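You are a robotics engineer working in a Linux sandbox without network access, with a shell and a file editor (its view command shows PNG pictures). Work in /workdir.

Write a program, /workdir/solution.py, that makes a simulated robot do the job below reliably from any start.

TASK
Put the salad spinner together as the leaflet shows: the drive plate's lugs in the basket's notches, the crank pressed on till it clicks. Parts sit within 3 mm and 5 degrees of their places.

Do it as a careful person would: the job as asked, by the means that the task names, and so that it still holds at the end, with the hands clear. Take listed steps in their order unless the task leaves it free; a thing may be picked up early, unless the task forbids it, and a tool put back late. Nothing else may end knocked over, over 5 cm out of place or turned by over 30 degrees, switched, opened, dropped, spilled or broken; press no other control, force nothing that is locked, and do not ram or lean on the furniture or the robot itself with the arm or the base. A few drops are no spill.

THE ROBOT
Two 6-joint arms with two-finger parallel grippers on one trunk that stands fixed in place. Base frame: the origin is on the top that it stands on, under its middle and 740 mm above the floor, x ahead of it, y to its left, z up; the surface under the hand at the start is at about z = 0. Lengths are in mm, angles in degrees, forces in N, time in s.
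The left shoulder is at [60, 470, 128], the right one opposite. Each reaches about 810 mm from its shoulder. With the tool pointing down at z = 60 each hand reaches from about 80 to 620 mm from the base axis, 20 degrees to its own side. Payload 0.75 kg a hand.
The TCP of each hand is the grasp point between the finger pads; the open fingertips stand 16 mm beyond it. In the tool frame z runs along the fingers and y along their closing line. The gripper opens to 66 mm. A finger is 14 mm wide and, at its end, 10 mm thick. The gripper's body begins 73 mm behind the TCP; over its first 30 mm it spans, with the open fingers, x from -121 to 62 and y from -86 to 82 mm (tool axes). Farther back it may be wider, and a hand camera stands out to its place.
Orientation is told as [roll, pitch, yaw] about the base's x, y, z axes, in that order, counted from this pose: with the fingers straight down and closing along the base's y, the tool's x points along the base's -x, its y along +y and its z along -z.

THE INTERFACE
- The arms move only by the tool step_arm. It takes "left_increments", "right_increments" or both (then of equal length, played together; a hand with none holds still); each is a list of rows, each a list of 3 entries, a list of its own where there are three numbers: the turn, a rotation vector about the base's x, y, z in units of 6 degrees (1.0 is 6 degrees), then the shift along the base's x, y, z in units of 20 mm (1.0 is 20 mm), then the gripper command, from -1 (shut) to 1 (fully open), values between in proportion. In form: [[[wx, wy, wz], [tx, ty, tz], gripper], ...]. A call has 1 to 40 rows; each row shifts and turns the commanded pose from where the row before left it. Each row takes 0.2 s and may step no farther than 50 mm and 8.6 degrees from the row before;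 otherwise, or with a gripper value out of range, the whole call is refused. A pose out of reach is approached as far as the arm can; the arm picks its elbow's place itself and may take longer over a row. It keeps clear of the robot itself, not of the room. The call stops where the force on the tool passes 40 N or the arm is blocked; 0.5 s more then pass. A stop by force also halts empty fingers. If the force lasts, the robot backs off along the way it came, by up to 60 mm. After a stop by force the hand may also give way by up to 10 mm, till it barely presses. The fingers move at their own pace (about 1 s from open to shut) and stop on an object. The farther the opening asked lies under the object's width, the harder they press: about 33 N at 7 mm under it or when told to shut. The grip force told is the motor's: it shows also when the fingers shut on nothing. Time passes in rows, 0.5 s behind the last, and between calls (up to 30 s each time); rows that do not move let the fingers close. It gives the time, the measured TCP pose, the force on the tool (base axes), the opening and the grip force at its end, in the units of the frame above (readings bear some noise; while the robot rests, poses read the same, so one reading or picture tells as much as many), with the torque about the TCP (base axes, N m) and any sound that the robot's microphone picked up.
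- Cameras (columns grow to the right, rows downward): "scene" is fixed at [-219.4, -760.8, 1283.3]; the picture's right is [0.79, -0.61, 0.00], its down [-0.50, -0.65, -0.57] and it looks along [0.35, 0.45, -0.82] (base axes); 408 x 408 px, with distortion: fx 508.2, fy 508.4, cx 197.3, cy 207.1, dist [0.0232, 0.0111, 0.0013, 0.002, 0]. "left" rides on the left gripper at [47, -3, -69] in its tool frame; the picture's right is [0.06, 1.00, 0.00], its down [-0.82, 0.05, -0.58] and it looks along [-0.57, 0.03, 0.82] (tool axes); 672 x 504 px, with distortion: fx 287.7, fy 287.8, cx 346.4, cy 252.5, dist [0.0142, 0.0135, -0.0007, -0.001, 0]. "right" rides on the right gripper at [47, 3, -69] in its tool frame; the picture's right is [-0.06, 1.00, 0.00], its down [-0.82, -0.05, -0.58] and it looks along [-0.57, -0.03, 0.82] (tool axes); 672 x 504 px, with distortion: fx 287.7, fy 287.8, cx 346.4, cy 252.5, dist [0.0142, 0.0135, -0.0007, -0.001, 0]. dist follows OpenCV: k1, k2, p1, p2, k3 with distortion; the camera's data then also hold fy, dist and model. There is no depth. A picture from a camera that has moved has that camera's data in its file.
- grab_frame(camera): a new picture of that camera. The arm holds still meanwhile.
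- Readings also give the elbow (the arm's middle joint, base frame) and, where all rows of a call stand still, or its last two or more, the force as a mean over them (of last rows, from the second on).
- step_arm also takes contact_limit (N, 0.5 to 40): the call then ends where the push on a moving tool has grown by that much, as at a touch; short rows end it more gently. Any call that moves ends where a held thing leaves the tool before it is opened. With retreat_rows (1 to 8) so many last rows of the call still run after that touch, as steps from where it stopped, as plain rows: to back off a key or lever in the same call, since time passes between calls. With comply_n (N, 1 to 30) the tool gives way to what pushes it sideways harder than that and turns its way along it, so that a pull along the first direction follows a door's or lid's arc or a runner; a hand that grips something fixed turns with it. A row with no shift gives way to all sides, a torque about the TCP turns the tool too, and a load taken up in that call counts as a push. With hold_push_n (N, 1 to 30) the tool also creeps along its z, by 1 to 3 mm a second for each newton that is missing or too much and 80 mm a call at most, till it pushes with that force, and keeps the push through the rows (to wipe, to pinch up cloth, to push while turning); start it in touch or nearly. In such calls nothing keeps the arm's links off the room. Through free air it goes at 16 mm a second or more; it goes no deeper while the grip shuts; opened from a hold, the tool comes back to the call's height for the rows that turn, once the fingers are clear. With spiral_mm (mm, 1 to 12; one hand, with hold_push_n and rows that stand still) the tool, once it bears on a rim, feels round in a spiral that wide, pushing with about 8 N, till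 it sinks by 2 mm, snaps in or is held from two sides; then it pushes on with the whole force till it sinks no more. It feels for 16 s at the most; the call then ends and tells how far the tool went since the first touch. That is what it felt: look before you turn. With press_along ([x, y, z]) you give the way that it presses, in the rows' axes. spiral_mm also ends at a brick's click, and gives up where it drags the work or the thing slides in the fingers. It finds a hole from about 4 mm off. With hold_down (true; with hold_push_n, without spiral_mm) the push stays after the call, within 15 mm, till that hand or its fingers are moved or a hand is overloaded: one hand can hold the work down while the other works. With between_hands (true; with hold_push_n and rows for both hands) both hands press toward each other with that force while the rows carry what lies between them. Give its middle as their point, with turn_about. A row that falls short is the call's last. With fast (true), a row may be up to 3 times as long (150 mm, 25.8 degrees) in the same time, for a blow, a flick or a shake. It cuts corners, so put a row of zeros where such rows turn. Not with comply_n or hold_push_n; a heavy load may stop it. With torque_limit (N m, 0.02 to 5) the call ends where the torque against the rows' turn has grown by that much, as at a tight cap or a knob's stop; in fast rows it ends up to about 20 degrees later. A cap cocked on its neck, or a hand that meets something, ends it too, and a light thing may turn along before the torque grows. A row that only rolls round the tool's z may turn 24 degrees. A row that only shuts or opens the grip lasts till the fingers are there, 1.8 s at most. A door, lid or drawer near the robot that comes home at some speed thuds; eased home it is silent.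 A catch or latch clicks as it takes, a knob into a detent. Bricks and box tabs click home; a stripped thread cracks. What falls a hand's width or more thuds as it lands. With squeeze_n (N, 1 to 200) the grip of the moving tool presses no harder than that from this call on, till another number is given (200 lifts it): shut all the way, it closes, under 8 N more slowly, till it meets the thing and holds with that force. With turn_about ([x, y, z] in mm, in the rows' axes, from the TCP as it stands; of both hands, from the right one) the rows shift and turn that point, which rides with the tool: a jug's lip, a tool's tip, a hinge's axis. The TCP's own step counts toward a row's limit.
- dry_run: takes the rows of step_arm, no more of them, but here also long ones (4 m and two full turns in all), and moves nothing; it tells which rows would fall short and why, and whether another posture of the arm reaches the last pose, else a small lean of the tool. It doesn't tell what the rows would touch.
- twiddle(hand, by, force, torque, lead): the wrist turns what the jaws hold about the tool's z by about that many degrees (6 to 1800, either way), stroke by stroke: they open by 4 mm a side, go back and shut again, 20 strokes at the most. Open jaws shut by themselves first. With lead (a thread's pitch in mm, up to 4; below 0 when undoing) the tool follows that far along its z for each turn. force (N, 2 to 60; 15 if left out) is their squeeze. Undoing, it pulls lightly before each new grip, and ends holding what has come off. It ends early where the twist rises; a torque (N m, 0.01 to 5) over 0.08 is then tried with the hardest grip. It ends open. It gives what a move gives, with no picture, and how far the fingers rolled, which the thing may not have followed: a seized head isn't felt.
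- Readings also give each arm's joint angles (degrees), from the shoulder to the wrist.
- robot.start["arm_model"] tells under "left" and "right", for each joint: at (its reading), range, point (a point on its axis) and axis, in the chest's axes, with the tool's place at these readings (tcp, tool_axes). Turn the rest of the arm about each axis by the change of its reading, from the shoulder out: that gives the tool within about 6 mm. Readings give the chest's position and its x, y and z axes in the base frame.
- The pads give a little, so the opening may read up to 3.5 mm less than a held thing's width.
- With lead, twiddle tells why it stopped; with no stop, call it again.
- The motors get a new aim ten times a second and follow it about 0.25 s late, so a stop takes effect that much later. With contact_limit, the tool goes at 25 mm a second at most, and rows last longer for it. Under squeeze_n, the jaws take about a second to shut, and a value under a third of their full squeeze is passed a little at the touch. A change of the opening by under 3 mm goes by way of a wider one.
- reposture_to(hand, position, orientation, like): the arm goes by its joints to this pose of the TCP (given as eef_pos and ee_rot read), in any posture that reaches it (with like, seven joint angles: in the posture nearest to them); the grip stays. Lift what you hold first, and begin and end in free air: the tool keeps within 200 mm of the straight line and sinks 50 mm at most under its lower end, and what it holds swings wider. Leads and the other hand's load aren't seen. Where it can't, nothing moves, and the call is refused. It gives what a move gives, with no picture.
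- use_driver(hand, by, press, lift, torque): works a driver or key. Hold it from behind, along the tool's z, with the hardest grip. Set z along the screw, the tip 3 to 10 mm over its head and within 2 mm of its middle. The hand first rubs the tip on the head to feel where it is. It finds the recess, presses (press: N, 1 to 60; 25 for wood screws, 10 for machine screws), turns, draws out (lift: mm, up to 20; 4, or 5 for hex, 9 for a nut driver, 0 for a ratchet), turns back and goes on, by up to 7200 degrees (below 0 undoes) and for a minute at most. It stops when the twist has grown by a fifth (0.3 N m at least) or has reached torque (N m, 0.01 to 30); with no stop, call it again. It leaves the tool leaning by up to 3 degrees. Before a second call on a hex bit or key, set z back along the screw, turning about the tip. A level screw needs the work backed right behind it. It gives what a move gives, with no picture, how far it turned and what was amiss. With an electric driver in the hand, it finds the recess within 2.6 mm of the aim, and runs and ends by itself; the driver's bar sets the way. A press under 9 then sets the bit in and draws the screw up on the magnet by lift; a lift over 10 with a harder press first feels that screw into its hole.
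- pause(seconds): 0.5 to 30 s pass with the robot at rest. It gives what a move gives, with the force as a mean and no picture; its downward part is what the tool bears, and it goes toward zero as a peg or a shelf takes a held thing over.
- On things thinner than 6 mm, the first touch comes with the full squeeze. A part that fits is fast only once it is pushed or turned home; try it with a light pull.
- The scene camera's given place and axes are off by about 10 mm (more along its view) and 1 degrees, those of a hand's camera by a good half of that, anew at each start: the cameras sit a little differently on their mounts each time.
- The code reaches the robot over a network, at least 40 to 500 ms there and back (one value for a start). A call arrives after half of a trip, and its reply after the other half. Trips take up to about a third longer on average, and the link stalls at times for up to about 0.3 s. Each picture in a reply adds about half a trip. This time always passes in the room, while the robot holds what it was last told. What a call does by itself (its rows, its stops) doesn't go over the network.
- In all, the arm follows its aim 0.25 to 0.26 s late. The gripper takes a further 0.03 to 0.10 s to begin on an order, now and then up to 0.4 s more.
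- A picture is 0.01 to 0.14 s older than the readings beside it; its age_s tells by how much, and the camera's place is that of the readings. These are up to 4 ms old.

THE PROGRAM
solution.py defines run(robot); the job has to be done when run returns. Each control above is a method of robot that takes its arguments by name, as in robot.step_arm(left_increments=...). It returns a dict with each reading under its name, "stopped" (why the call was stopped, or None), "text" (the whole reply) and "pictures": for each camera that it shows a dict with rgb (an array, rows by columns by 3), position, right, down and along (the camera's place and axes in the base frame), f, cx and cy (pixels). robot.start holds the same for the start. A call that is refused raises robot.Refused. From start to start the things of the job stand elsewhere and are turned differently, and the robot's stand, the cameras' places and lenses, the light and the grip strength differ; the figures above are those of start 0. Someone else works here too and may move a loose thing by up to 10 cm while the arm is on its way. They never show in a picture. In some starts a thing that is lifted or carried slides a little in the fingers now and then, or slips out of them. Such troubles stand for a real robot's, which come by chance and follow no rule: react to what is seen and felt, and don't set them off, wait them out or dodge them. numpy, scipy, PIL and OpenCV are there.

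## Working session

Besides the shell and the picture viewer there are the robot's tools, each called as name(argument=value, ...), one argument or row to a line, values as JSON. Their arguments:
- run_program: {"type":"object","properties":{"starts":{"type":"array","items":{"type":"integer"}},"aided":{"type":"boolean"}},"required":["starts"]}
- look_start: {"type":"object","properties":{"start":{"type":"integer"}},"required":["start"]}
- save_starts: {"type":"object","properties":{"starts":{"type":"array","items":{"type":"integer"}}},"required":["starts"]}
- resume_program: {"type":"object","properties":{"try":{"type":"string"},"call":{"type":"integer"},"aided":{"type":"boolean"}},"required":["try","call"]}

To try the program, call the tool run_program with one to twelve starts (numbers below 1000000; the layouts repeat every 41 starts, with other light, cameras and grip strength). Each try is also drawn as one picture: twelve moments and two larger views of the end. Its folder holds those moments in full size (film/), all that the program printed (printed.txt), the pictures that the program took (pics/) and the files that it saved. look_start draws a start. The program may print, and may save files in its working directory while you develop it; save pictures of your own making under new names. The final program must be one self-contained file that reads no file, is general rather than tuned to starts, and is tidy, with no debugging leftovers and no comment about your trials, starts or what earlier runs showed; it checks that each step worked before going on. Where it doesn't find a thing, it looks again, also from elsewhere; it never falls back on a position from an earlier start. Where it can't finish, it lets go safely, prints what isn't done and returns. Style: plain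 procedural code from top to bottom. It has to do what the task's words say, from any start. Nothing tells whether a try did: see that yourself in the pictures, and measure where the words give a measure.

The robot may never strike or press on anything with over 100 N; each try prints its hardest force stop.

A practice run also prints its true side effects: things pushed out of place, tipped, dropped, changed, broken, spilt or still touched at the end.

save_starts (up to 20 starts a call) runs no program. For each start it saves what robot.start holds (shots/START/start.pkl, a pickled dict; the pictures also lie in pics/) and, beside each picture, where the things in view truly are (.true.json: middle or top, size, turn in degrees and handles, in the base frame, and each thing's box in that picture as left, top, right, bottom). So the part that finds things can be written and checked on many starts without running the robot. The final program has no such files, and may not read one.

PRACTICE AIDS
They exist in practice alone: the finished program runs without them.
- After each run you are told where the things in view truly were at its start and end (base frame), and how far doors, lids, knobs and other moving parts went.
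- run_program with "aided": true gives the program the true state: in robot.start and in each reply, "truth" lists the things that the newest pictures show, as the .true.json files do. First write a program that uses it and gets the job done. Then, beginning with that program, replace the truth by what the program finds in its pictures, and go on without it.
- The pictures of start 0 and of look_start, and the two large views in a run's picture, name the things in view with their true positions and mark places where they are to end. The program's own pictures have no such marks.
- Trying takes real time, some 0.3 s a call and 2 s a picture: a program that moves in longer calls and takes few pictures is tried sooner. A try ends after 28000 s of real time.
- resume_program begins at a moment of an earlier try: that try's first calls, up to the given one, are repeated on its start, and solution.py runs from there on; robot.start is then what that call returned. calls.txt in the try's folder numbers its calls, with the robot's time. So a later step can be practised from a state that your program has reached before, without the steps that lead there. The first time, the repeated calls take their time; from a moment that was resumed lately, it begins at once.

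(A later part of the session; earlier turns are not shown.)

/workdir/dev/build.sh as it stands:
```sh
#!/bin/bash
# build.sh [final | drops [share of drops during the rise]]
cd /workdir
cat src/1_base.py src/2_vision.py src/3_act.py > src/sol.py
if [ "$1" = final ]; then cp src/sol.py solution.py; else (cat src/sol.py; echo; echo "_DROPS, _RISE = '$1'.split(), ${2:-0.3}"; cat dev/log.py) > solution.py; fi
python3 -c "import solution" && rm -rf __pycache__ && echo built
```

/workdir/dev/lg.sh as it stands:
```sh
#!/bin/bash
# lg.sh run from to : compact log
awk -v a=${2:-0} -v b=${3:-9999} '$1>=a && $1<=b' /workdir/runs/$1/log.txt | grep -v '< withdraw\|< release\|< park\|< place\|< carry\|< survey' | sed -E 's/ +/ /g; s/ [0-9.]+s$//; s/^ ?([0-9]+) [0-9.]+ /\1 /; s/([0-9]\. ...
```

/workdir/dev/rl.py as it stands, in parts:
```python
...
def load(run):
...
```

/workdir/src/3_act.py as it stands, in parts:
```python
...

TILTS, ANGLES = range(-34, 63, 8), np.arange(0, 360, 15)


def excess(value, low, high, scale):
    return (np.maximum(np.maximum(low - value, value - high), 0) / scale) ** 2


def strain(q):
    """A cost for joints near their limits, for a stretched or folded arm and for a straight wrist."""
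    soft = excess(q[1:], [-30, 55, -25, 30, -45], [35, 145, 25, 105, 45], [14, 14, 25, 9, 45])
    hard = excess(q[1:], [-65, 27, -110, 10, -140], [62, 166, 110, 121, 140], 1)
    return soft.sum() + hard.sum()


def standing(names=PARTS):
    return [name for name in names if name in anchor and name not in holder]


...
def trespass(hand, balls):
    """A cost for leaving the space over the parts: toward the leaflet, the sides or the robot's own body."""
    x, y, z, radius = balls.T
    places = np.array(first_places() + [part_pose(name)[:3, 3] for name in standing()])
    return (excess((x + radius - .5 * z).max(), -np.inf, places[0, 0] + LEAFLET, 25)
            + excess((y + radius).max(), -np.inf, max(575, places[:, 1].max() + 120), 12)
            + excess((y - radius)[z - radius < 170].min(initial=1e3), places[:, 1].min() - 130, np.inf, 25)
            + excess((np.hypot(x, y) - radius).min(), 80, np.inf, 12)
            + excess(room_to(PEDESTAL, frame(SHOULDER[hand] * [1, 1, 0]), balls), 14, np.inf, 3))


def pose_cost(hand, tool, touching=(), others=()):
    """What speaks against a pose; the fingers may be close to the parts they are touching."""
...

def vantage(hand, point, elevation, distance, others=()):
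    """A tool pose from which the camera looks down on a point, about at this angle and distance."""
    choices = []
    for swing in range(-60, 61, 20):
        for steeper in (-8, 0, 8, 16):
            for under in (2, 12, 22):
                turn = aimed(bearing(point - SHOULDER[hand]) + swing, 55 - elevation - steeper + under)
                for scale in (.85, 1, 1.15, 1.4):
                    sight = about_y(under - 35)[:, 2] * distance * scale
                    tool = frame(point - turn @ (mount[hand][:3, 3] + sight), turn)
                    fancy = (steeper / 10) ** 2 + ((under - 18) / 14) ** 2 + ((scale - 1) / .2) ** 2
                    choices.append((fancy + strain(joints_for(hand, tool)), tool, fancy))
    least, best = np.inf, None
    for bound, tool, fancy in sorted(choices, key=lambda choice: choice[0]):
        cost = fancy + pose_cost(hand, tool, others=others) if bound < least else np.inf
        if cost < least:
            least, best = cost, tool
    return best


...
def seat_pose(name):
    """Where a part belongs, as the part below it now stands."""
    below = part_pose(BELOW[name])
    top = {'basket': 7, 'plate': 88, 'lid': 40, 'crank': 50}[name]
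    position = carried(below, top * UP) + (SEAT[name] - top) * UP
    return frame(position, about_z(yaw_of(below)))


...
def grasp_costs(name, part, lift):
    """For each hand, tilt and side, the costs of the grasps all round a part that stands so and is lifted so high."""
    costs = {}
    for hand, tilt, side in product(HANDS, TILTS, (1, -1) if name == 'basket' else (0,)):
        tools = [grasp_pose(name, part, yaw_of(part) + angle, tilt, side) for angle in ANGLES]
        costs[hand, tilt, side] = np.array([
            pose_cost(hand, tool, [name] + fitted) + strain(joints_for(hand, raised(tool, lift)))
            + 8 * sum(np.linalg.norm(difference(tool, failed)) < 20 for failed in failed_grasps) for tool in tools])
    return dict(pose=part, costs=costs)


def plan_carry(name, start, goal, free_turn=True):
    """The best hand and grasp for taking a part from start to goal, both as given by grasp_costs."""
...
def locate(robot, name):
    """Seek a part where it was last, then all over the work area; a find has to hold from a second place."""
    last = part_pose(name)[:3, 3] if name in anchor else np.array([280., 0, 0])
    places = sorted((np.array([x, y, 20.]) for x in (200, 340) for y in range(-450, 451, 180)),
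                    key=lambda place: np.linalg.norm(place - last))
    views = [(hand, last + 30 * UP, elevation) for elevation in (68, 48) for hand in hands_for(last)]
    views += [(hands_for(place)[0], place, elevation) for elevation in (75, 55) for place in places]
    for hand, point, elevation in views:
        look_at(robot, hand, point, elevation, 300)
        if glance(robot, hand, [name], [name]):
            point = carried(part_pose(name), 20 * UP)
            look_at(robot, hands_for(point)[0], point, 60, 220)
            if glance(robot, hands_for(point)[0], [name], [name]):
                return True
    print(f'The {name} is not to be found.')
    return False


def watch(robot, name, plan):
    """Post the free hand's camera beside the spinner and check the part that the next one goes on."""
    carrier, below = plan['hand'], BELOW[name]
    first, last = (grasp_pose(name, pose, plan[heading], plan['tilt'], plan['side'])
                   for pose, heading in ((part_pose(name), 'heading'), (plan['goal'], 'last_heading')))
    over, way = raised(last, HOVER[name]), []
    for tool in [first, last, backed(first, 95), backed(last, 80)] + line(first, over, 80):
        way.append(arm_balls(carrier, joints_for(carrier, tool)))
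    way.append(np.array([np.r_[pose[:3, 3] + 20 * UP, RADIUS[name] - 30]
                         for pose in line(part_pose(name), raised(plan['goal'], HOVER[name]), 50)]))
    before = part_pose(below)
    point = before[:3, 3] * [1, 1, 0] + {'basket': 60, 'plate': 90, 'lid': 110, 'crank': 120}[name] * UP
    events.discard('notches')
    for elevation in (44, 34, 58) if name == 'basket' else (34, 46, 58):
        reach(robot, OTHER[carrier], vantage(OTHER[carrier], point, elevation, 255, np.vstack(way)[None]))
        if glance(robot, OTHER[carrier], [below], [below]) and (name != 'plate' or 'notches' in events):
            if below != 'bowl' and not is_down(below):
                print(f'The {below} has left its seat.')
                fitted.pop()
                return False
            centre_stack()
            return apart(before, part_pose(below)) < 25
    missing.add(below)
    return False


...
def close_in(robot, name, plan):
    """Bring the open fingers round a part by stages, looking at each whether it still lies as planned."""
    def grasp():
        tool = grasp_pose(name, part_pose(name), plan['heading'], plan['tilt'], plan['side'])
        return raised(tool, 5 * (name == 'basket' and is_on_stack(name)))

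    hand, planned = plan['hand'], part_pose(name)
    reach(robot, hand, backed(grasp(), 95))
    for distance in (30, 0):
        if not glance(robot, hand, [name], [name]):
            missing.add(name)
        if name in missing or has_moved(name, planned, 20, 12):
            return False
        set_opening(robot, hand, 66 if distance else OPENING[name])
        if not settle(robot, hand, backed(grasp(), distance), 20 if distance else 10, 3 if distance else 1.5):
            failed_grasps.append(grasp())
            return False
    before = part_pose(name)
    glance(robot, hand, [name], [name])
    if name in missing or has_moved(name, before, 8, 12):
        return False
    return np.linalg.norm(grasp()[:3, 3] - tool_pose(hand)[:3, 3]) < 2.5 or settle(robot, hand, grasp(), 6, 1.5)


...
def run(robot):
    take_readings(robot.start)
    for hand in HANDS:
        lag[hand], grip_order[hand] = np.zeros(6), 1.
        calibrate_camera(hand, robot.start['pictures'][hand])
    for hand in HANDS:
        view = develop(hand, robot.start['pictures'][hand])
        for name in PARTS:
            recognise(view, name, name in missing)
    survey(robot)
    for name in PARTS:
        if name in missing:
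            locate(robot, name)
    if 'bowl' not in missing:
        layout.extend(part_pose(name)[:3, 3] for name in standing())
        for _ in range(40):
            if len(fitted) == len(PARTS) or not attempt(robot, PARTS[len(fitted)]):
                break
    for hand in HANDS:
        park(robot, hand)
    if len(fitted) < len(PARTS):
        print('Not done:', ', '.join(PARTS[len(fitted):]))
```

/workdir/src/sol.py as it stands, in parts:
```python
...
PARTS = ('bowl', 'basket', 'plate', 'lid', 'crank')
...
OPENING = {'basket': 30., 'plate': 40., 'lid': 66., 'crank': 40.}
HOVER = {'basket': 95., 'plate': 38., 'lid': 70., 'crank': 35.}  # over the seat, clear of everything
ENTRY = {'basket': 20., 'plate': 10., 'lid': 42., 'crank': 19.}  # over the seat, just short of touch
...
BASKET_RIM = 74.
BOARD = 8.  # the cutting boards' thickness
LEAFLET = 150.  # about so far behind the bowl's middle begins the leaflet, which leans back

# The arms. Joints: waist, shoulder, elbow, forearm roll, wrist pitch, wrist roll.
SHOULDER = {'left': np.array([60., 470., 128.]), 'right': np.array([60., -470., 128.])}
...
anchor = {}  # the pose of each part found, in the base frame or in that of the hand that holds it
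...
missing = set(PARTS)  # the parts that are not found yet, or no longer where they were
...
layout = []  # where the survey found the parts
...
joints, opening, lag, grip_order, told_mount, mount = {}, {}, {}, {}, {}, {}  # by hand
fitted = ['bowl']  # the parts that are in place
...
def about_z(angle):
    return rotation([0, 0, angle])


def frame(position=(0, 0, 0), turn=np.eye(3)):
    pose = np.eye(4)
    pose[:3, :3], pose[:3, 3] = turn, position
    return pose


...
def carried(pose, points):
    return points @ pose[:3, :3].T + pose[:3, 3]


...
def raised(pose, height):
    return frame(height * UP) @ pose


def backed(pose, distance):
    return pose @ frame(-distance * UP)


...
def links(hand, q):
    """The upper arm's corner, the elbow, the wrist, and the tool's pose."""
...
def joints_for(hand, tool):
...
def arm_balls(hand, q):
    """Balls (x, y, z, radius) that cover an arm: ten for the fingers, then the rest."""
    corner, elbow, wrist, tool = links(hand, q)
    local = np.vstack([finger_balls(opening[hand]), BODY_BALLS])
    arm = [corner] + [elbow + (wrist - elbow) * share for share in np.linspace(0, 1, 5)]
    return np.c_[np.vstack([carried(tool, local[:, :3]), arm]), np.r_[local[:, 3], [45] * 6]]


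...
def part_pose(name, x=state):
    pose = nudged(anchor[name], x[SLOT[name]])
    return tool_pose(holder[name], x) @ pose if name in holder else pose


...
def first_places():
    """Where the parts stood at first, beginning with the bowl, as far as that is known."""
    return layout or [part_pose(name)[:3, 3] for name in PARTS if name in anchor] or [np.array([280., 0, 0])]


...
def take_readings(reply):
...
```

```bash
cd /workdir; dev/lg.sh 022_start21 128 300 | grep -v '^[0-9]* \. .*gap [0-9.]* $' | grep -v 'SEE .* chi [0-9] ' | cut -c1-190
```

```text
128 not right lid track 0.00/0 TRUE(290 221 121 y70 t0)
131 not right lid track 0.00/0 TRUE(290 223 118 y70 t0)
131 < align True cpu 0.4
131 lower lid
133 < lower None cpu 0.0
133 release lid
137 not right lid track 0.00/0 TRUE(289 222 78 y70 t0)
138 < attempt True cpu 5.0
138 attempt lid
138 < is_seated True lid (282.1 220.4 76.1 y2.9 t0.3) seat (283.2 221.8 77.1 y2.7 t0.0) TRUE(289 222 78 y70 t0) below TRUE(289 223 90 y-88 t0) cpu 0.0
138 < attempt True cpu 0.0
138 attempt crank
138 < is_seated False crank (363.5 398.5 7.7 y43.5 t0.8) seat (282.4 220.3 119.6 y2.9 t0.0) TRUE(371 400 8 y-47 t0) below TRUE(289 222 78 y70 t0) cpu 0.0
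138 watch crank
140 < watch True cpu 0.3
140 pick crank
140 close_in PLAN cost=0.6 hand=left tilt=14.0 side=0.0 heading=388.5 last_heading=347.9 goal (282.4 220.3 119.6 y2.9 t0.0)
147 < close_in True cpu 0.8
152 < pick False cpu 0.8
152 < attempt True cpu 2.1
152 attempt crank
152 locate crank
154 SEE left crank detect 0.85/93 (359.5 399.2 5.4 y40.4 t0.9) TRUE(367 400 8 y-49 t0)
156 < locate True cpu 1.5
156 < is_seated False crank (359.4 399.3 6.6 y40.4 t0.6) seat (282.5 220.9 119.9 y2.9 t0.0) TRUE(367 400 8 y-49 t0) below TRUE(289 222 78 y70 t0) cpu 0.0
156 watch crank
158 < watch True cpu 0.2
158 pick crank
158 close_in PLAN cost=0.5 hand=left tilt=14.0 side=0.0 heading=385.4 last_heading=347.9 goal (282.5 220.9 119.9 y2.9 t0.0)
165 < close_in True cpu 0.9
170 < pick False cpu 0.9
170 < attempt True cpu 3.6
170 attempt crank
170 locate crank
172 SEE left crank detect 0.81/93 (354.5 394.2 5.8 y42.8 t0.9) TRUE(363 395 8 y-47 t0)
174 < locate True cpu 1.8
174 < is_seated False crank (354.4 394.5 6.5 y42.7 t0.7) seat (282.5 221.0 119.8 y2.9 t0.0) TRUE(363 395 8 y-47 t0) below TRUE(289 222 78 y70 t0) cpu 0.0
174 watch crank
176 < watch True cpu 0.2
176 pick crank
176 close_in PLAN cost=0.6 hand=left tilt=6.0 side=0.0 heading=387.7 last_heading=347.9 goal (282.5 221.0 119.8 y2.9 t0.0)
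183 < close_in True cpu 1.2
186 < pick True cpu 1.4
186 place crank
186 carry crank 177.1 154.8
189 align crank 35.0 3
197 < align True cpu 1.5
197 align crank 19.0 1.1
202 < align True cpu 0.7
204 . left 5 [289.3 216.7 150.3] F [ 1.9 -3.3 17.7] gap 22.4 HEARD snap 
204 < press True cpu 0.0
204 release crank
210 < attempt True cpu 7.5
210 attempt crank
210 < is_seated True crank (283.3 220.9 119.8 y2.6 t0.1) seat (282.4 221.0 119.6 y2.9 t0.0) TRUE(289 222 121 y-88 t0) below TRUE(289 222 78 y70 t0) cpu 0.0
210 < attempt True cpu 0.0
210 park left
211 park right
212 left errors [ 0.9 -0.1 0.5 -2.3 1.2 -0.4 -0. -0. 0. -0. 0. -0. 0.5 -0.2 -1.7 0. -0. 0.1]
212 right errors [-0.1 -0.3 0.3 0.6 1.5 -1.3 -0. -0. 0. -0. 0. -0. 0.1 -0.3 -1. -0.2 0.1 0.1]
212 END bowl (282.9 220.1 -0.3 y-0.0 t0.1) TRUE(290 221 0 y-91 t0)
212 END basket (282.7 220.0 6.7 y92.4 t0.3) TRUE(290 222 7 y-87 t0)
212 END crank (283.3 220.9 119.8 y2.6 t0.1) TRUE(289 222 121 y-88 t0)
212 END plate (283.1 221.4 89.7 y2.7 t0.3) TRUE(289 222 90 y-87 t0)
212 END lid (282.4 220.9 76.1 y2.9 t0.2) TRUE(289 222 78 y70 t0)
212 cpu 52.7
```

```bash
cd /workdir; dev/lg.sh 022_start21 144 152 | cut -c1-190; dev/lg.sh 022_start21 162 170 | cut -c1-190;  grep -h -B3 -A3 STOPPED runs/022_start1[34]/log.txt | cut -c1-200; grep -E 'chi ([2-9][0-9]|1[6-9]|[0-9]{3})' runs/022*/log.txt | cut -c6-230 | sed -E 's/ +/ /g'
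```

```text
144 SEE left crank track 0.72/85 miss [ 0.7 0. -1.3 0.3 0.3 -0.2] chi 1 (363.4 398.7 7.6 y43.4 t0.5) TRUE(371 400 8 y-47 t0)
145 . left 1 [363.3 392.1 67.8] F [ 0.4 -1.4 5.4] gap 39.8 
146 . left 5 [369.9 393.9 38.4] F [ 0.6 -1.7 5.9] gap 39.8 
147 SEE left crank track 0.61/83 miss [ 0.2 -0.1 -0.7 -0.5 -0. -0.1] chi 1 (363.5 398.6 7.3 y43.3 t0.5) TRUE(371 400 8 y-47 t0)
147 < close_in True cpu 0.8
148 . left 1 [369.6 394. 38. ] F [ 0.8 -2.2 7.1] gap 22.3 
149 . left 5 [371.3 394.9 62.7] F [ 1.5 0.9 -9.2] gap 0.0 
150 . left 1 [372. 394.6 63.9] F [ 3.9 -0.3 -6.5] gap 40.0 
151 . left 8 [356.8 386.6 151.5] F [ 1.7 0. -7.5] gap 40.0 
152 . left 1 [356.9 386.8 152.5] F [ 5.4 -1.5 -3. ] gap 66.1 
152 < pick False cpu 0.8
152 < attempt True cpu 2.1
152 attempt crank
152 locate crank
162 SEE left crank track 0.68/85 miss [ 1.1 -0.5 -0.7 -0.2 -0.6 -0.1] chi 1 (359.9 399.3 6.3 y40.4 t0.9) TRUE(367 400 8 y-49 t0)
163 . left 1 [357.6 394.1 65.7] F [-1.1 -0.7 4.8] gap 40.2 
164 . left 5 [367.3 393.8 37.8] F [ 1. -1.7 5.9] gap 40.2 
165 SEE left crank track 0.62/82 miss [ 0.1 -0.4 0.5 -0.7 0.1 -0.2] chi 1 (360.0 399.1 6.4 y40.4 t0.9) TRUE(367 400 8 y-49 t0)
165 < close_in True cpu 0.9
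166 . left 1 [367.4 394.4 37. ] F [ 2.1 -1.9 7.6] gap 22.6 
167 . left 5 [368.4 395.4 61.6] F [ 1.8 0.8 -9.1] gap 1.2 
168 . left 1 [368.7 395.1 62.6] F [ 4.6 -1.2 -6.7] gap 40.4 
169 . left 9 [352.8 388.5 151.7] F [ 1.6 -0.8 -7.1] gap 40.4 
170 . left 1 [352.9 388.2 152.2] F [ 3.3 -0.8 -4.5] gap 66.1 
170 < pick False cpu 0.9
170 < attempt True cpu 3.6
170 attempt crank
170 locate crank
122  186.1   < watch True cpu 0.2
122  186.1   pick crank
122  186.1     close_in PLAN cost=1.0 hand=left tilt=14.0 side=0.0 heading=-7.5 last_heading=321.6 goal (290.7 -38.7 120.5 y6.6 t0.0)
123  191.3       . left 28 [249.5 279.7 137.6] F [-0.2  0.2  0.2] gap 66.2  STOPPED stopped in row 20 (left hand): the arm was blocked (upper arm on something outside); the commanded pose is now the m
124  191.3       SEE left crank track 0.67/42 miss [ 2.7  3.7 -4.  -1.8  2.8 -5.2] chi 14 (270.8 350.7 10.3 y-175.5 t1.0) TRUE(265 349 8 y95 t0) 0.3s
125  193.9       . left 8 [255.4 360.   61.7] F [ 0.5 -1.9  8.3] gap 66.2   
126  195.1       . left 3 [257.6 356.6  63.3] F [-0.9 -1.6 -8.5] gap 66.2   
--
 40   79.3       SEE right basket track 0.84/269 miss [ 0.1  0.5  0.5  0.2 -0.4 -0. ] chi 1 (298.9 12.1 26.6 y108.3 t0.3) TRUE(300 10 27 y-72 t0) 0.1s
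 40   79.3     < align True cpu 0.8
 40   79.3     lower basket
 41   82.2       . left 7 [362.2  43.9 113.8] F [ 1.1 -2.1  1.5] gap 0.0  STOPPED stopped in row 7 (left hand): the held thing left the tool; the commanded pose is now the measured one 
 41   82.2     < lower None cpu 0.0
 41   82.2   < place True cpu 2.0
 42   83.8   . left 1 [362.1  43.9 113.8] F [ 1.9 -2.9  1.4] gap 66.2   
022_start13/log.txt: 31 80.6 SEE left basket track 0.84/100 miss [ 3.7 -2.7 -2.3 -1.3 -2.1 3.7] chi 38 (294.1 -38.7 96.2 y96.4 t1.9) TRUE(289 -39 91 y97 t2) 0.1s
022_start14/log.txt: 26 66.3 SEE left basket track 0.80/90 miss [ 0.9 0.2 -5.4 -0.7 -1. 0.5] chi 27 (353.6 192.8 98.8 y126.6 t1.5) TRUE(355 190 96 y-54 t1) 0.1s
022_start14/log.txt: 35 75.9 SEE left basket track 0.86/106 miss [ 6.6 4.2 -9.8 2.5 -3.9 0.1] chi 436 (303.8 16.2 15.1 y108.4 t4.5) TRUE(302 12 9 y-72 t4) 0.2s
022_start19/log.txt: 29 86.9 SEE left basket track 0.86/123 miss [-0.5 2.2 -3.2 0.5 0.1 -2.7] chi 19 (301.5 17.4 96.3 y118.6 t0.8) TRUE(308 14 94 y-62 t1) 0.1s
022_start19/log.txt:102 197.0 SEE right lid track 0.87/155 miss [ 0.1 0.1 -5.3 0.2 -0.2 0.5] chi 22 (301.6 16.2 139.0 y13.9 t0.5) TRUE(307 13 138 y-3 t1) 0.0s
022_start20/log.txt: 30 75.7 SEE left basket track 0.84/104 miss [ 3.1 -2.1 -3.4 -0.5 -1. 4.2] chi 39 (307.8 18.3 94.8 y170.5 t0.9) TRUE(304 18 93 y-9 t1) 0.1s
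022_start21/log.txt: 60 108.5 SEE left plate track 0.84/64 miss [ -2.7 0.8 -16.9 -0.6 0.2 -0.3] chi 31 (282.0 21.4 9.9 y-6.9 t0.6) TRUE(288 23 9 y-97 t0) 0.1s
```

```bash
cd /workdir; python3 - <<'E'
import sys; sys.path.insert(0,'dev')
from rl import *
import sol as S
from sol import *
calls,fits,mount_,tm,pics=load('022_start13')
for i in (119,120,121,123,125):
    rep=calls[i][2]
    if 'left_eef_pos' in rep:
        take_readings(rep); c,e,w,t=links('left',joints['left'])
        print(i,joints['left'],c,e,w,t[:3,3])
print(calls[123][2]['stopped'])
E
dev/lg.sh 022_start13 24 32 | cut -c1-170;  dev/lg.sh 022_start20 24 31 | cut -c1-170; dev/lg.sh 022_start21 56 66 | cut -c1-170; ls runs/022_start13/film
```

```text
121 [-48.9  -6.4 106.1 -32.8  50.5  47.3] [ 38.2 495.  426.2] [ 77.1 450.5 432.7] [271.5 227.7 381.8] [276.5  95.  232.7]
123 [-46.  -22.7 131.3   1.4  58.3 -19. ] [-20.5 553.4 404.7] [ 17.6 513.9 427.7] [215.  309.3 332.1] [249.5 279.7 137.6]
125 [-36.2 -22.6 147.5  10.9  44.8 -39.5] [-33.  538.2 404.9] [ 11.3 505.7 427.8] [209.7 360.3 256.1] [255.4 360.   61.7]
stopped in row 20 (left hand): the arm was blocked (upper arm on something outside); the commanded pose is now the measured one
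24 . left 5 [277.5 274.3 123. ] F [-0.8 -1.8 -9.9] gap 3.7 
25 SEE left basket track 0.80/102 miss [ 2.6 -2.3 0.6 -0.3 0.2 3.3] chi 2 (233.3 214.4 31.9 y94.8 t0.4) TRUE(229 214 32 y95 t0)
25 < pick True cpu 0.8
25 place basket
25 carry basket 186 101.9
26 . left 9 [290.9 208.3 190.9] F [ 3. -1.5 -5.6] gap 3.5 
27 SEE left basket track 0.81/106 miss [ 0.1 0. -0.2 -0.2 0. 0. ] chi 0 (250.0 145.5 99.1 y98.5 t0.2) TRUE(245 144 98 y99 t0)
28 SEE right basket track 0.85/76 miss [ 0.3 0.7 -0. 0.4 -0.2 0.3] chi 1 (250.2 145.4 99.2 y98.5 t0.4) TRUE(245 144 98 y99 t0)
28 SEE right bowl track 0.77/180 miss [ 0.3 0.1 -0. 0.1 0.1 -0. ] chi 1 (290.7 -36.6 -0.1 y0.0 t0.0) TRUE(287 -38 0 y-89 t0)
28 align basket 95.0 3
29 . left 10 [339.2 21.1 185.9] F [-11. 18.3 -8.5] gap 3.2 
30 . left 3 [339. 22.6 188.7] F [-2.7 3.8 -8.9] gap 3.2 
31 SEE left basket track 0.84/100 miss [ 3.7 -2.7 -2.3 -1.3 -2.1 3.7] chi 38 (294.1 -38.7 96.2 y96.4 t1.9) TRUE(289 -39 91 y97 t2)
32 SEE right basket track 0.87/170 miss [ 0.6 0. -1.5 -0. -0.6 0.2] chi 3 (295.1 -39.1 94.9 y96.5 t2.3) TRUE(289 -39 91 y97 t2)
32 SEE right bowl track 0.80/76 miss [ 0.1 0.1 -0.1 0.1 0.2 0. ] chi 0 (291.1 -37.0 -0.1 y0.0 t0.0) TRUE(287 -38 0 y-89 t0)
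24 . left 5 [342. 353.3 123.2] F [ 0.8 -1.4 -9.7] gap 3.7 
25 SEE left basket track 0.76/96 miss [ 2.2 -1. -0.5 0.2 0.1 1.4] chi 1 (291.3 301.5 29.5 y164.4 t0.7) TRUE(289 301 30 y-16 t0)
25 < pick True cpu 0.8
25 place basket
25 carry basket 186 101.9
26 . left 10 [331.1 270.4 194.5] F [ 1.1 0.9 -8.8] gap 3.7 
27 SEE left basket track 0.81/99 miss [ 0. 0.4 -0.3 -0.2 -0.3 0.2] chi 1 (297.4 206.9 100.5 y-179.9 t0.7) TRUE(295 206 100 y0 t1)
28 SEE right basket track 0.88/101 miss [ 0.6 2.5 -0.6 0.2 -0.4 -0.1] chi 2 (297.6 207.4 100.6 y-179.9 t0.9) TRUE(295 206 100 y0 t1)
28 SEE right bowl track 0.76/177 miss [ 0.2 -0.3 0.2 0. -0.3 0.1] chi 1 (305.1 20.1 -0.0 y-0.0 t0.1) TRUE(303 19 0 y-84 t0)
28 align basket 95.0 3
29 . left 10 [353.2 74.3 190.1] F [-8.8 13.7 -6.8] gap 3.5 
30 SEE left basket track 0.84/104 miss [ 3.1 -2.1 -3.4 -0.5 -1. 4.2] chi 39 (307.8 18.3 94.8 y170.5 t0.9) TRUE(304 18 93 y-9 t1)
31 SEE right basket track 0.82/191 miss [-0.6 0.9 -1.3 0.5 -0.7 0.4] chi 5 (307.3 18.4 93.8 y170.7 t1.2) TRUE(304 18 93 y-9 t1)
31 SEE right bowl track 0.72/77 miss [ 0.1 0.1 0. 0.2 -0.1 -0. ] chi 0 (305.2 19.7 -0.0 y-0.0 t0.1) TRUE(303 19 0 y-84 t0)
56 . left 5 [285.3 15.3 51. ] F [1.3 1.6 4.8] gap 40.0 
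57 SEE left plate track 0.86/75 miss [ 0.1 -0.4 0.2 -0.1 0.2 -0.1] chi 1 (283.8 20.9 8.0 y-6.9 t0.3) TRUE(291 23 8 y-97 t0)
57 < close_in True cpu 0.6
58 . left 1 [284.2 14.9 50.7] F [-0.2 -1.5 7. ] gap 10.7 
59 . left 5 [285.7 15.4 68.5] F [-0.6 -0.4 -8.6] gap 10.7 
60 SEE left plate track 0.84/64 miss [ -2.7 0.8 -16.9 -0.6 0.2 -0.3] chi 31 (282.0 21.4 9.9 y-6.9 t0.6) TRUE(288 23 9 y-97 t0)
60 < pick True cpu 0.8
60 place plate
60 carry plate 186 128.0
61 . left 8 [290.1 25.5 187.2] F [ 0.4 -1. -7.3] gap 10.7 
62 SEE left plate track 0.84/64 miss [-0. -0.1 -0.3 0. -0. -0. ] chi 0 (285.6 29.3 128.7 y-12.6 t0.3) TRUE(291 31 128 y-103 t0)
63 not right plate track 0.00/0 TRUE(291 31 128 y-103 t0)
63 not right basket track 0.00/0 detect 0.06/231 TRUE(290 222 7 y-88 t0)
63 align plate 38.0 3
64 . left 10 [288. 219. 196.5] F [ 7.5 -8.7 2. ] gap 10.7 
65 . left 3 [288.8 217.6 187.2] F [1.7 0.2 5. ] gap 10.7 
66 SEE left plate track 0.84/64 miss [-0. -0. -0.1 -0.1 -0. 0. ] chi 0 (282.1 219.2 128.3 y2.6 t0.2) TRUE(288 221 128 y-87 t0)
00_0s.png
01_35s.png
02_53s.png
03_72s.png
04_86s.png
05_104s.png
06_117s.png
07_140s.png
08_158s.png
09_186s.png
10_210s.png
11_233s.png
```

```bash
cd /workdir; python3 - <<'E'
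import sys; sys.path.insert(0,'dev')
from rl import *
import sol as S
from sol import *
import re
ims=[]
for d in sorted(glob.glob('runs/02[012]_*')):
    run=d.split('/')[-1]
    calls,fits,mount_,tm,pics=load(run)
    for i,(k,kw,rep) in enumerate(calls):
        if k=='step_arm' and 'left_increments' in kw and kw['left_increments'][0][2]==-1 and len(kw['left_increments'])==1 and 19<rep['left_finger_gap']<27:
            f=[f for f in fits if f[2]=='crank' and f[1]=='left' and i-2<=f[0]<i]
            g=[f for f in fits if f[2]=='crank' and f[1]=='left' and f[0]==i+2]
            if not f: continue
            P=mount_['left']@f[-1][4]; Q=mount_['left']@g[-1][4] if g else None
            print(run,i,'gap',rep['left_finger_gap'],calls[i+1][2]['left_finger_gap'],'hub mid before',carried(P,np.array([0,0,14.])),'axis',P[:3,2],'after',carried(Q,np.array([0,0,14.])) if g else '')
E
python3 dev/rl.py /tmp/a.png 3 022_start21:147:crank 022_start21:165:crank 022_start21:183:crank 022_start21:186:crank  022_start21:188:crank 022_start21:60:plate
```

```text
020_start24 186 gap 22.3 22.3 hub mid before [ 2.9 -1.2 13.7] axis [ 0.3 -0.  -0.9] after [ 2.8  0.2 14. ]
021_start1 171 gap 23.3 23.3 hub mid before [ 2.8  0.2 14.4] axis [ 0.2  0.  -1. ] after [ 2.2  0.3 14.5]
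021_start10 121 gap 22.8 22.8 hub mid before [ 2.5  0.  15.8] axis [-0.3 -0.  -1. ] after [ 3.3 -0.2 14.7]
021_start21 143 gap 22.5 22.5 hub mid before [ 1.3 -0.3 16.3] axis [-0.2 -0.  -1. ] after [ 0.7  0.  15.1]
021_start21 191 gap 23.1 23.1 hub mid before [ 1.4  1.5 15.3] axis [-0.1 -0.  -1. ] after [ 0.9 -0.1 13.9]
021_start4 123 gap 23.2 23.2 hub mid before [ 3.2 -0.5 14.8] axis [-0.1  0.  -1. ] after [ 3.  -0.  14.7]
021_start5 149 gap 23.1 23.1 hub mid before [ 1.7 -0.5 12.2] axis [ 0.  0. -1.] after [ 1.3 -0.  11.1]
021_start7 118 gap 22.7 22.7 hub mid before [ 3.8  0.4 15.2] axis [-0.2 -0.  -1. ] after [ 3.6  0.  14.2]
021_start8 171 gap 23.3 23.3 hub mid before [ 1.8 -1.  15.2] axis [-0.2  0.  -1. ] after [ 2.4 -0.1 17.5]
021_start8 224 gap 22.4 22.4 hub mid before [ 1.6  1.  14.1] axis [-0.2 -0.  -1. ] after [ 2.6 -0.2 13.9]
022_start11 136 gap 23.3 23.3 hub mid before [ 2.1  0.7 15.1] axis [-0.2 -0.  -1. ] after [ 1.7 -0.  14.5]
022_start13 131 gap 22.3 22.3 hub mid before [ 2.3  1.3 13.4] axis [-0.3 -0.  -1. ] after [ 2.5  0.2 12.9]
022_start14 120 gap 23.1 23.1 hub mid before [ 1.1 -0.2 15.4] axis [-0.2 -0.  -1. ] after [ 1.4  0.  14.6]
022_start15 123 gap 22.5 22.5 hub mid before [ 2.1 -1.1 14.8] axis [-0.2 -0.  -1. ] after [ 1.7 -0.  14.2]
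022_start17 130 gap 23.2 23.2 hub mid before [ 3.8 -0.8 13.5] axis [-0.2  0.  -1. ] after [ 3.6  0.1 12.6]
022_start18 119 gap 22.2 22.2 hub mid before [ 1.8 -0.2 15.2] axis [-0.1 -0.  -1. ] after [ 1.8 -0.  15.2]
022_start19 124 gap 22.9 22.9 hub mid before [ 3.7  0.3 12.9] axis [-0.1  0.  -1. ] after [ 3.   0.1 12.8]
022_start20 144 gap 22.6 22.6 hub mid before [ 2.5  0.1 13.8] axis [-0.2  0.  -1. ] after [ 2.8  0.2 12.4]
022_start21 148 gap 22.3 0.0 hub mid before [ 1.2 -0.3 15.8] axis [-0.2  0.  -1. ] after 
022_start21 166 gap 22.6 1.2 hub mid before [ 1.7  0.6 14.8] axis [-0.2  0.  -1. ] after 
022_start21 184 gap 22.4 22.4 hub mid before [ 1.  -0.2 15.5] axis [-0.1 -0.  -1. ] after [ 1.2 -0.1 14.2]
022_start6 140 gap 23.4 23.4 hub mid before [ 2.2 -0.8 11.9] axis [-0.1 -0.  -1. ] after [ 1.9 -0.1 11.3]
```

View /tmp/a.png

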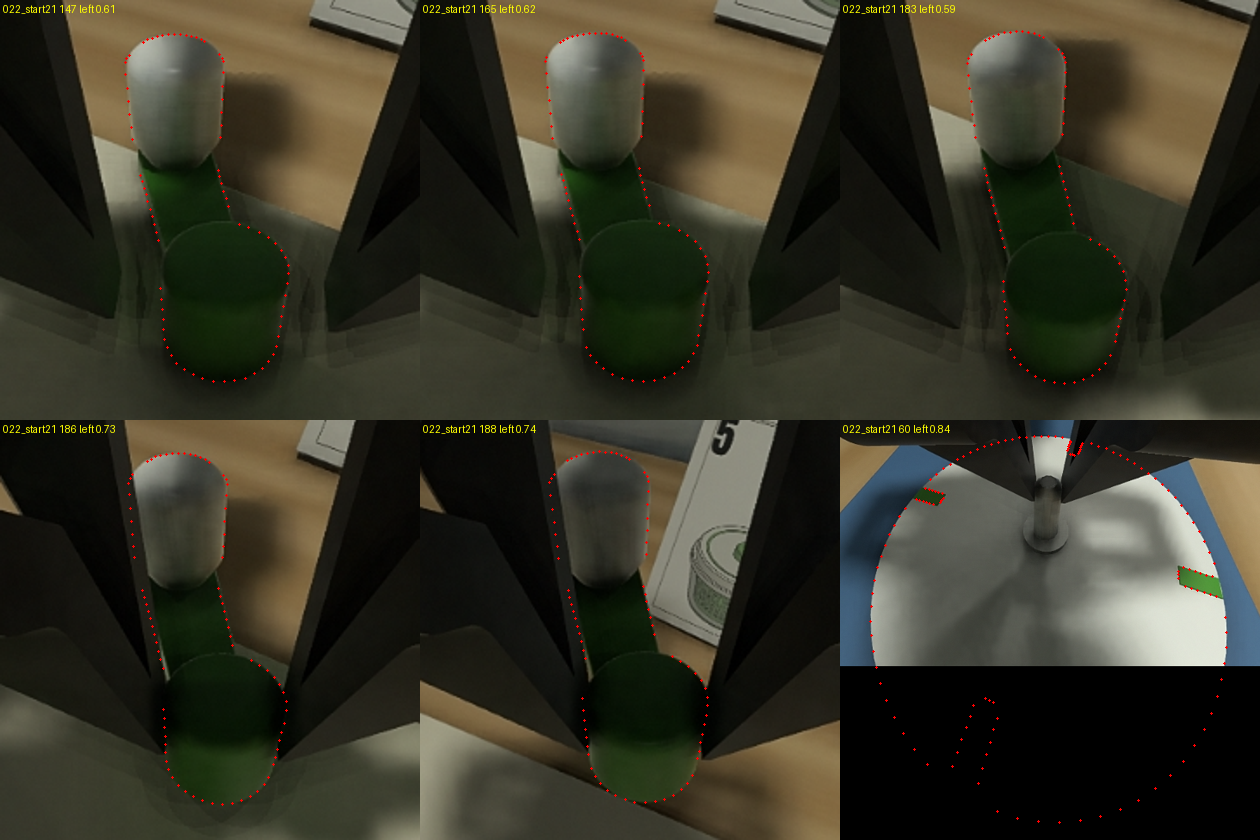

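```bash
cd /workdir; python3 - <<'E'
def sub(f,a,b,c=1):
    s=open(f).read(); assert s.count(a)>=1,(f,a); open(f,'w').write(s.replace(a,b,c))
V,A,B='src/2_vision.py','src/3_act.py','src/1_base.py'
sub(B,"""LEAFLET = 150.  # about so far behind the bowl's middle begins the leaflet, which leans back
""","""LEAFLET = 150.  # about so far behind the bowl's middle begins the leaflet, which leans back
SIDE_ROOM = 595.  # so far to the left of the bowl's middle the arms are clear of the wall
""")
sub(B,"HOVER = {'basket': 95.,","HOVER = {'basket': 99.,")
sub(V,"""    \"\"\"Where the parts stood at first, beginning with the bowl, as far as that is known.\"\"\"
    return layout or [part_pose(name)[:3, 3] for name in PARTS if name in anchor] or [np.array([280., 0, 0])]
""","""    \"\"\"Where the parts stood at first, beginning with the bowl; the work area's middle for those not yet found.\"\"\"
    return np.array(layout or [part_pose(name)[:3, 3] if name in anchor else MIDDLE for name in PARTS])
""")
sub(B,"""BOARD = 8.""","""
# The work area.
MIDDLE = np.array([280., 0., 0.])
BOARD = 8.""")
sub(A,"""    places = np.array(first_places() + [part_pose(name)[:3, 3] for name in standing()])
    return (excess((x + radius - .5 * z).max(), -np.inf, places[0, 0] + LEAFLET, 25)
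            + excess((y + radius).max(), -np.inf, max(575, places[:, 1].max() + 120), 12)
""","""    places = np.vstack([first_places()] + [part_pose(name)[:3, 3] for name in standing()])
    return (excess((x + radius - .5 * z).max(), -np.inf, places[0, 0] + LEAFLET, 25)
            + excess((y + radius).max(), -np.inf, places[0, 1] + SIDE_ROOM, 5)
""")
sub(A,"""            pose_cost(hand, tool, [name] + fitted) + strain(joints_for(hand, raised(tool, lift)))
            + 8 * sum(""","""            pose_cost(hand, tool, [name] + fitted)
            + max(free_air_cost(hand, raised(tool, lift)), free_air_cost(hand, backed(tool, APPROACH)))
            + 8 * sum(""")
sub(A,"""def vantage(""","""def free_air_cost(hand, tool):
    q = joints_for(hand, tool)
    return strain(q) if strain(q) > 100 else strain(q) + trespass(hand, arm_balls(hand, q))


def vantage(""")
sub(A,"backed(first, 95)","backed(first, APPROACH)")
sub(A,"backed(grasp(), 95)","backed(grasp(), APPROACH)")
sub(A,"TILTS, ANGLES = range(-34, 63, 8), np.arange(0, 360, 15)\n","TILTS, ANGLES = range(-34, 63, 8), np.arange(0, 360, 15)  # of the grasps that are tried\nAPPROACH = 95.  # from so far back the fingers come straight at a part\n")
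sub(A,"else np.array([280., 0, 0])\n","else MIDDLE\n")
sub(A,"        layout.extend(part_pose(name)[:3, 3] for name in standing())\n","        layout.extend(first_places())\n")
E
dev/build.sh
cat > dev/t_plan.py <<'E'
import sys,json,glob,time; sys.path.insert(0,'dev')
from rl import *
import sol as S
from sol import *
_,_,m,tm,_=load('022_start13'); S.mount.update(m)
for st in map(int,sys.argv[1:]):
    T={}
    for f in glob.glob(f'shots/{st}/**/*.true.json',recursive=True):
        j=json.load(open(f)); 
        for t in (j if isinstance(j,list) else j.get('things',j.get('truth',[]))):
            if isinstance(t,dict) and 'grater' not in t['name']: T[t['name'].split()[-1]]=t
    anchor.clear(); layout.clear(); fitted[:]=['bowl']; missing.clear(); opening.update(left=66,right=66)
    if not all(n in T for n in PARTS): print(st,'lacks',[n for n in PARTS if n not in T]); continue
    for n in PARTS:
        t=T[n]; c=np.array(t['centre'][:2]); yaw=t['yaw']+90
        if n=='crank': c=c-27.5*about_z(yaw)[:2,0]
        anchor[n]=frame(np.r_[c,max(0,t['foot_top_z'][0])],about_z(yaw))
    layout.extend(first_places()); out=[]; t0=time.process_time()
    for n in PARTS[1:]:
        a,b=grasp_costs(n,part_pose(n),90),grasp_costs(n,seat_pose(n),HOVER[n])
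        p=plan_carry(n,a,b,n!='plate')
        out.append('%s %s t%d c%.1f'%(n[:2],p['hand'][0],p['tilt'],p['cost']))
        anchor[n]=seat_pose(n); fitted.append(n)
    print(st,' | '.join(out),'%.0fs'%(time.process_time()-t0),flush=True)
E
nproc; seq 0 39 | xargs -P 4 -n 10 python3 dev/t_plan.py 2>&1 | sort -n
```

```text
built
2
0 ba l t14 c0.1 | pl r t14 c0.0 | li r t14 c0.0 | cr l t-26 c10.1 9s
1 ba l t14 c0.0 | pl r t14 c0.0 | li r t14 c0.0 | cr l t-10 c5.0 7s
2 ba l t14 c0.0 | pl r t14 c0.0 | li r t14 c0.2 | cr l t14 c0.3 7s
3 ba l t14 c0.0 | pl r t14 c0.0 | li r t14 c0.0 | cr l t14 c0.3 7s
4 ba l t14 c0.0 | pl r t14 c0.0 | li r t14 c0.0 | cr l t14 c1.0 7s
5 ba l t14 c0.0 | pl l t22 c0.2 | li r t30 c5.1 | cr l t6 c0.3 7s
6 ba l t14 c0.0 | pl l t22 c0.3 | li r t30 c4.4 | cr l t6 c1.3 6s
7 ba l t14 c0.0 | pl r t14 c0.1 | li r t14 c0.6 | cr l t14 c1.0 6s
8 ba l t14 c0.1 | pl r t14 c0.1 | li r t14 c0.4 | cr l t14 c0.9 7s
9 ba l t14 c0.0 | pl r t22 c0.2 | li r t22 c0.2 | cr l t14 c0.3 7s
10 ba l t6 c0.3 | pl r t14 c0.0 | li r t6 c0.2 | cr l t14 c0.3 9s
11 ba l t14 c0.1 | pl r t30 c0.8 | li r t22 c3.9 | cr l t14 c0.1 7s
12 ba l t14 c0.0 | pl r t14 c0.0 | li r t14 c0.0 | cr l t14 c0.3 7s
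13 ba l t14 c0.2 | pl r t14 c0.0 | li r t14 c0.0 | cr l t14 c3.7 8s
14 ba l t14 c0.0 | pl r t14 c0.0 | li r t14 c0.0 | cr l t14 c0.0 7s
15 ba l t14 c0.0 | pl r t14 c0.0 | li r t14 c0.0 | cr l t14 c1.2 7s
16 ba l t14 c0.0 | pl r t14 c0.0 | li r t14 c0.0 | cr l t14 c0.8 7s
17 ba l t14 c0.0 | pl r t14 c0.0 | li r t14 c0.0 | cr l t14 c0.4 7s
18 ba l t14 c0.0 | pl r t22 c0.2 | li r t22 c0.5 | cr l t6 c0.9 8s
19 ba l t14 c0.0 | pl r t14 c0.0 | li r t14 c0.1 | cr l t14 c1.7 7s
20 ba l t14 c0.0 | pl r t14 c0.0 | li r t14 c0.0 | cr l t14 c0.6 10s
21 ba l t14 c0.1 | pl l t14 c0.0 | li l t46 c10.1 | cr l t6 c0.6 8s
22 ba l t14 c0.0 | pl r t14 c0.0 | li r t14 c0.0 | cr l t14 c1.0 8s
23 ba l t14 c0.0 | pl l t22 c0.2 | li r t22 c2.7 | cr l t6 c0.3 6s
24 ba l t14 c0.0 | pl r t14 c0.1 | li r t14 c0.4 | cr l t-10 c6.6 7s
25 ba l t14 c0.0 | pl r t14 c0.0 | li r t14 c0.1 | cr l t-18 c7.9 7s
26 ba l t14 c0.0 | pl r t14 c0.1 | li r t14 c0.7 | cr l t14 c1.0 6s
27 ba l t14 c0.1 | pl r t30 c1.2 | li r t22 c5.7 | cr l t14 c0.0 6s
28 ba l t14 c0.0 | pl r t14 c0.0 | li r t14 c0.0 | cr l t14 c0.3 8s
29 ba l t14 c0.0 | pl r t14 c0.1 | li r t22 c0.2 | cr l t14 c0.8 6s
30 ba l t14 c0.0 | pl r t14 c0.0 | li r t14 c0.0 | cr l t14 c0.4 10s
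31 ba l t14 c0.0 | pl r t14 c0.0 | li r t14 c0.0 | cr l t14 c1.5 8s
32 ba l t14 c0.0 | pl r t14 c0.0 | li r t14 c0.0 | cr l t14 c1.4 7s
33 ba l t14 c0.0 | pl r t14 c0.0 | li r t14 c0.5 | cr l t14 c0.4 9s
34 ba l t14 c0.0 | pl l t22 c0.2 | li r t30 c3.4 | cr l t-2 c1.6 6s
35 ba l t14 c0.0 | pl r t14 c0.1 | li r t14 c1.5 | cr l t6 c0.6 7s
36 ba l t14 c0.0 | pl r t14 c0.0 | li r t14 c0.0 | cr l t14 c1.0 6s
37 ba l t14 c0.0 | pl r t22 c0.2 | li r t22 c0.5 | cr l t14 c0.5 7s
38 ba l t14 c0.0 | pl r t22 c0.2 | li r t22 c1.6 | cr l t6 c1.6 7s
39 ba l t14 c0.0 | pl r t14 c0.0 | li r t14 c0.2 | cr l t14 c0.0 6s
```

```bash
cd /workdir; dev/build.sh "basket plate lid crank" 0.25
```

```text
built
```

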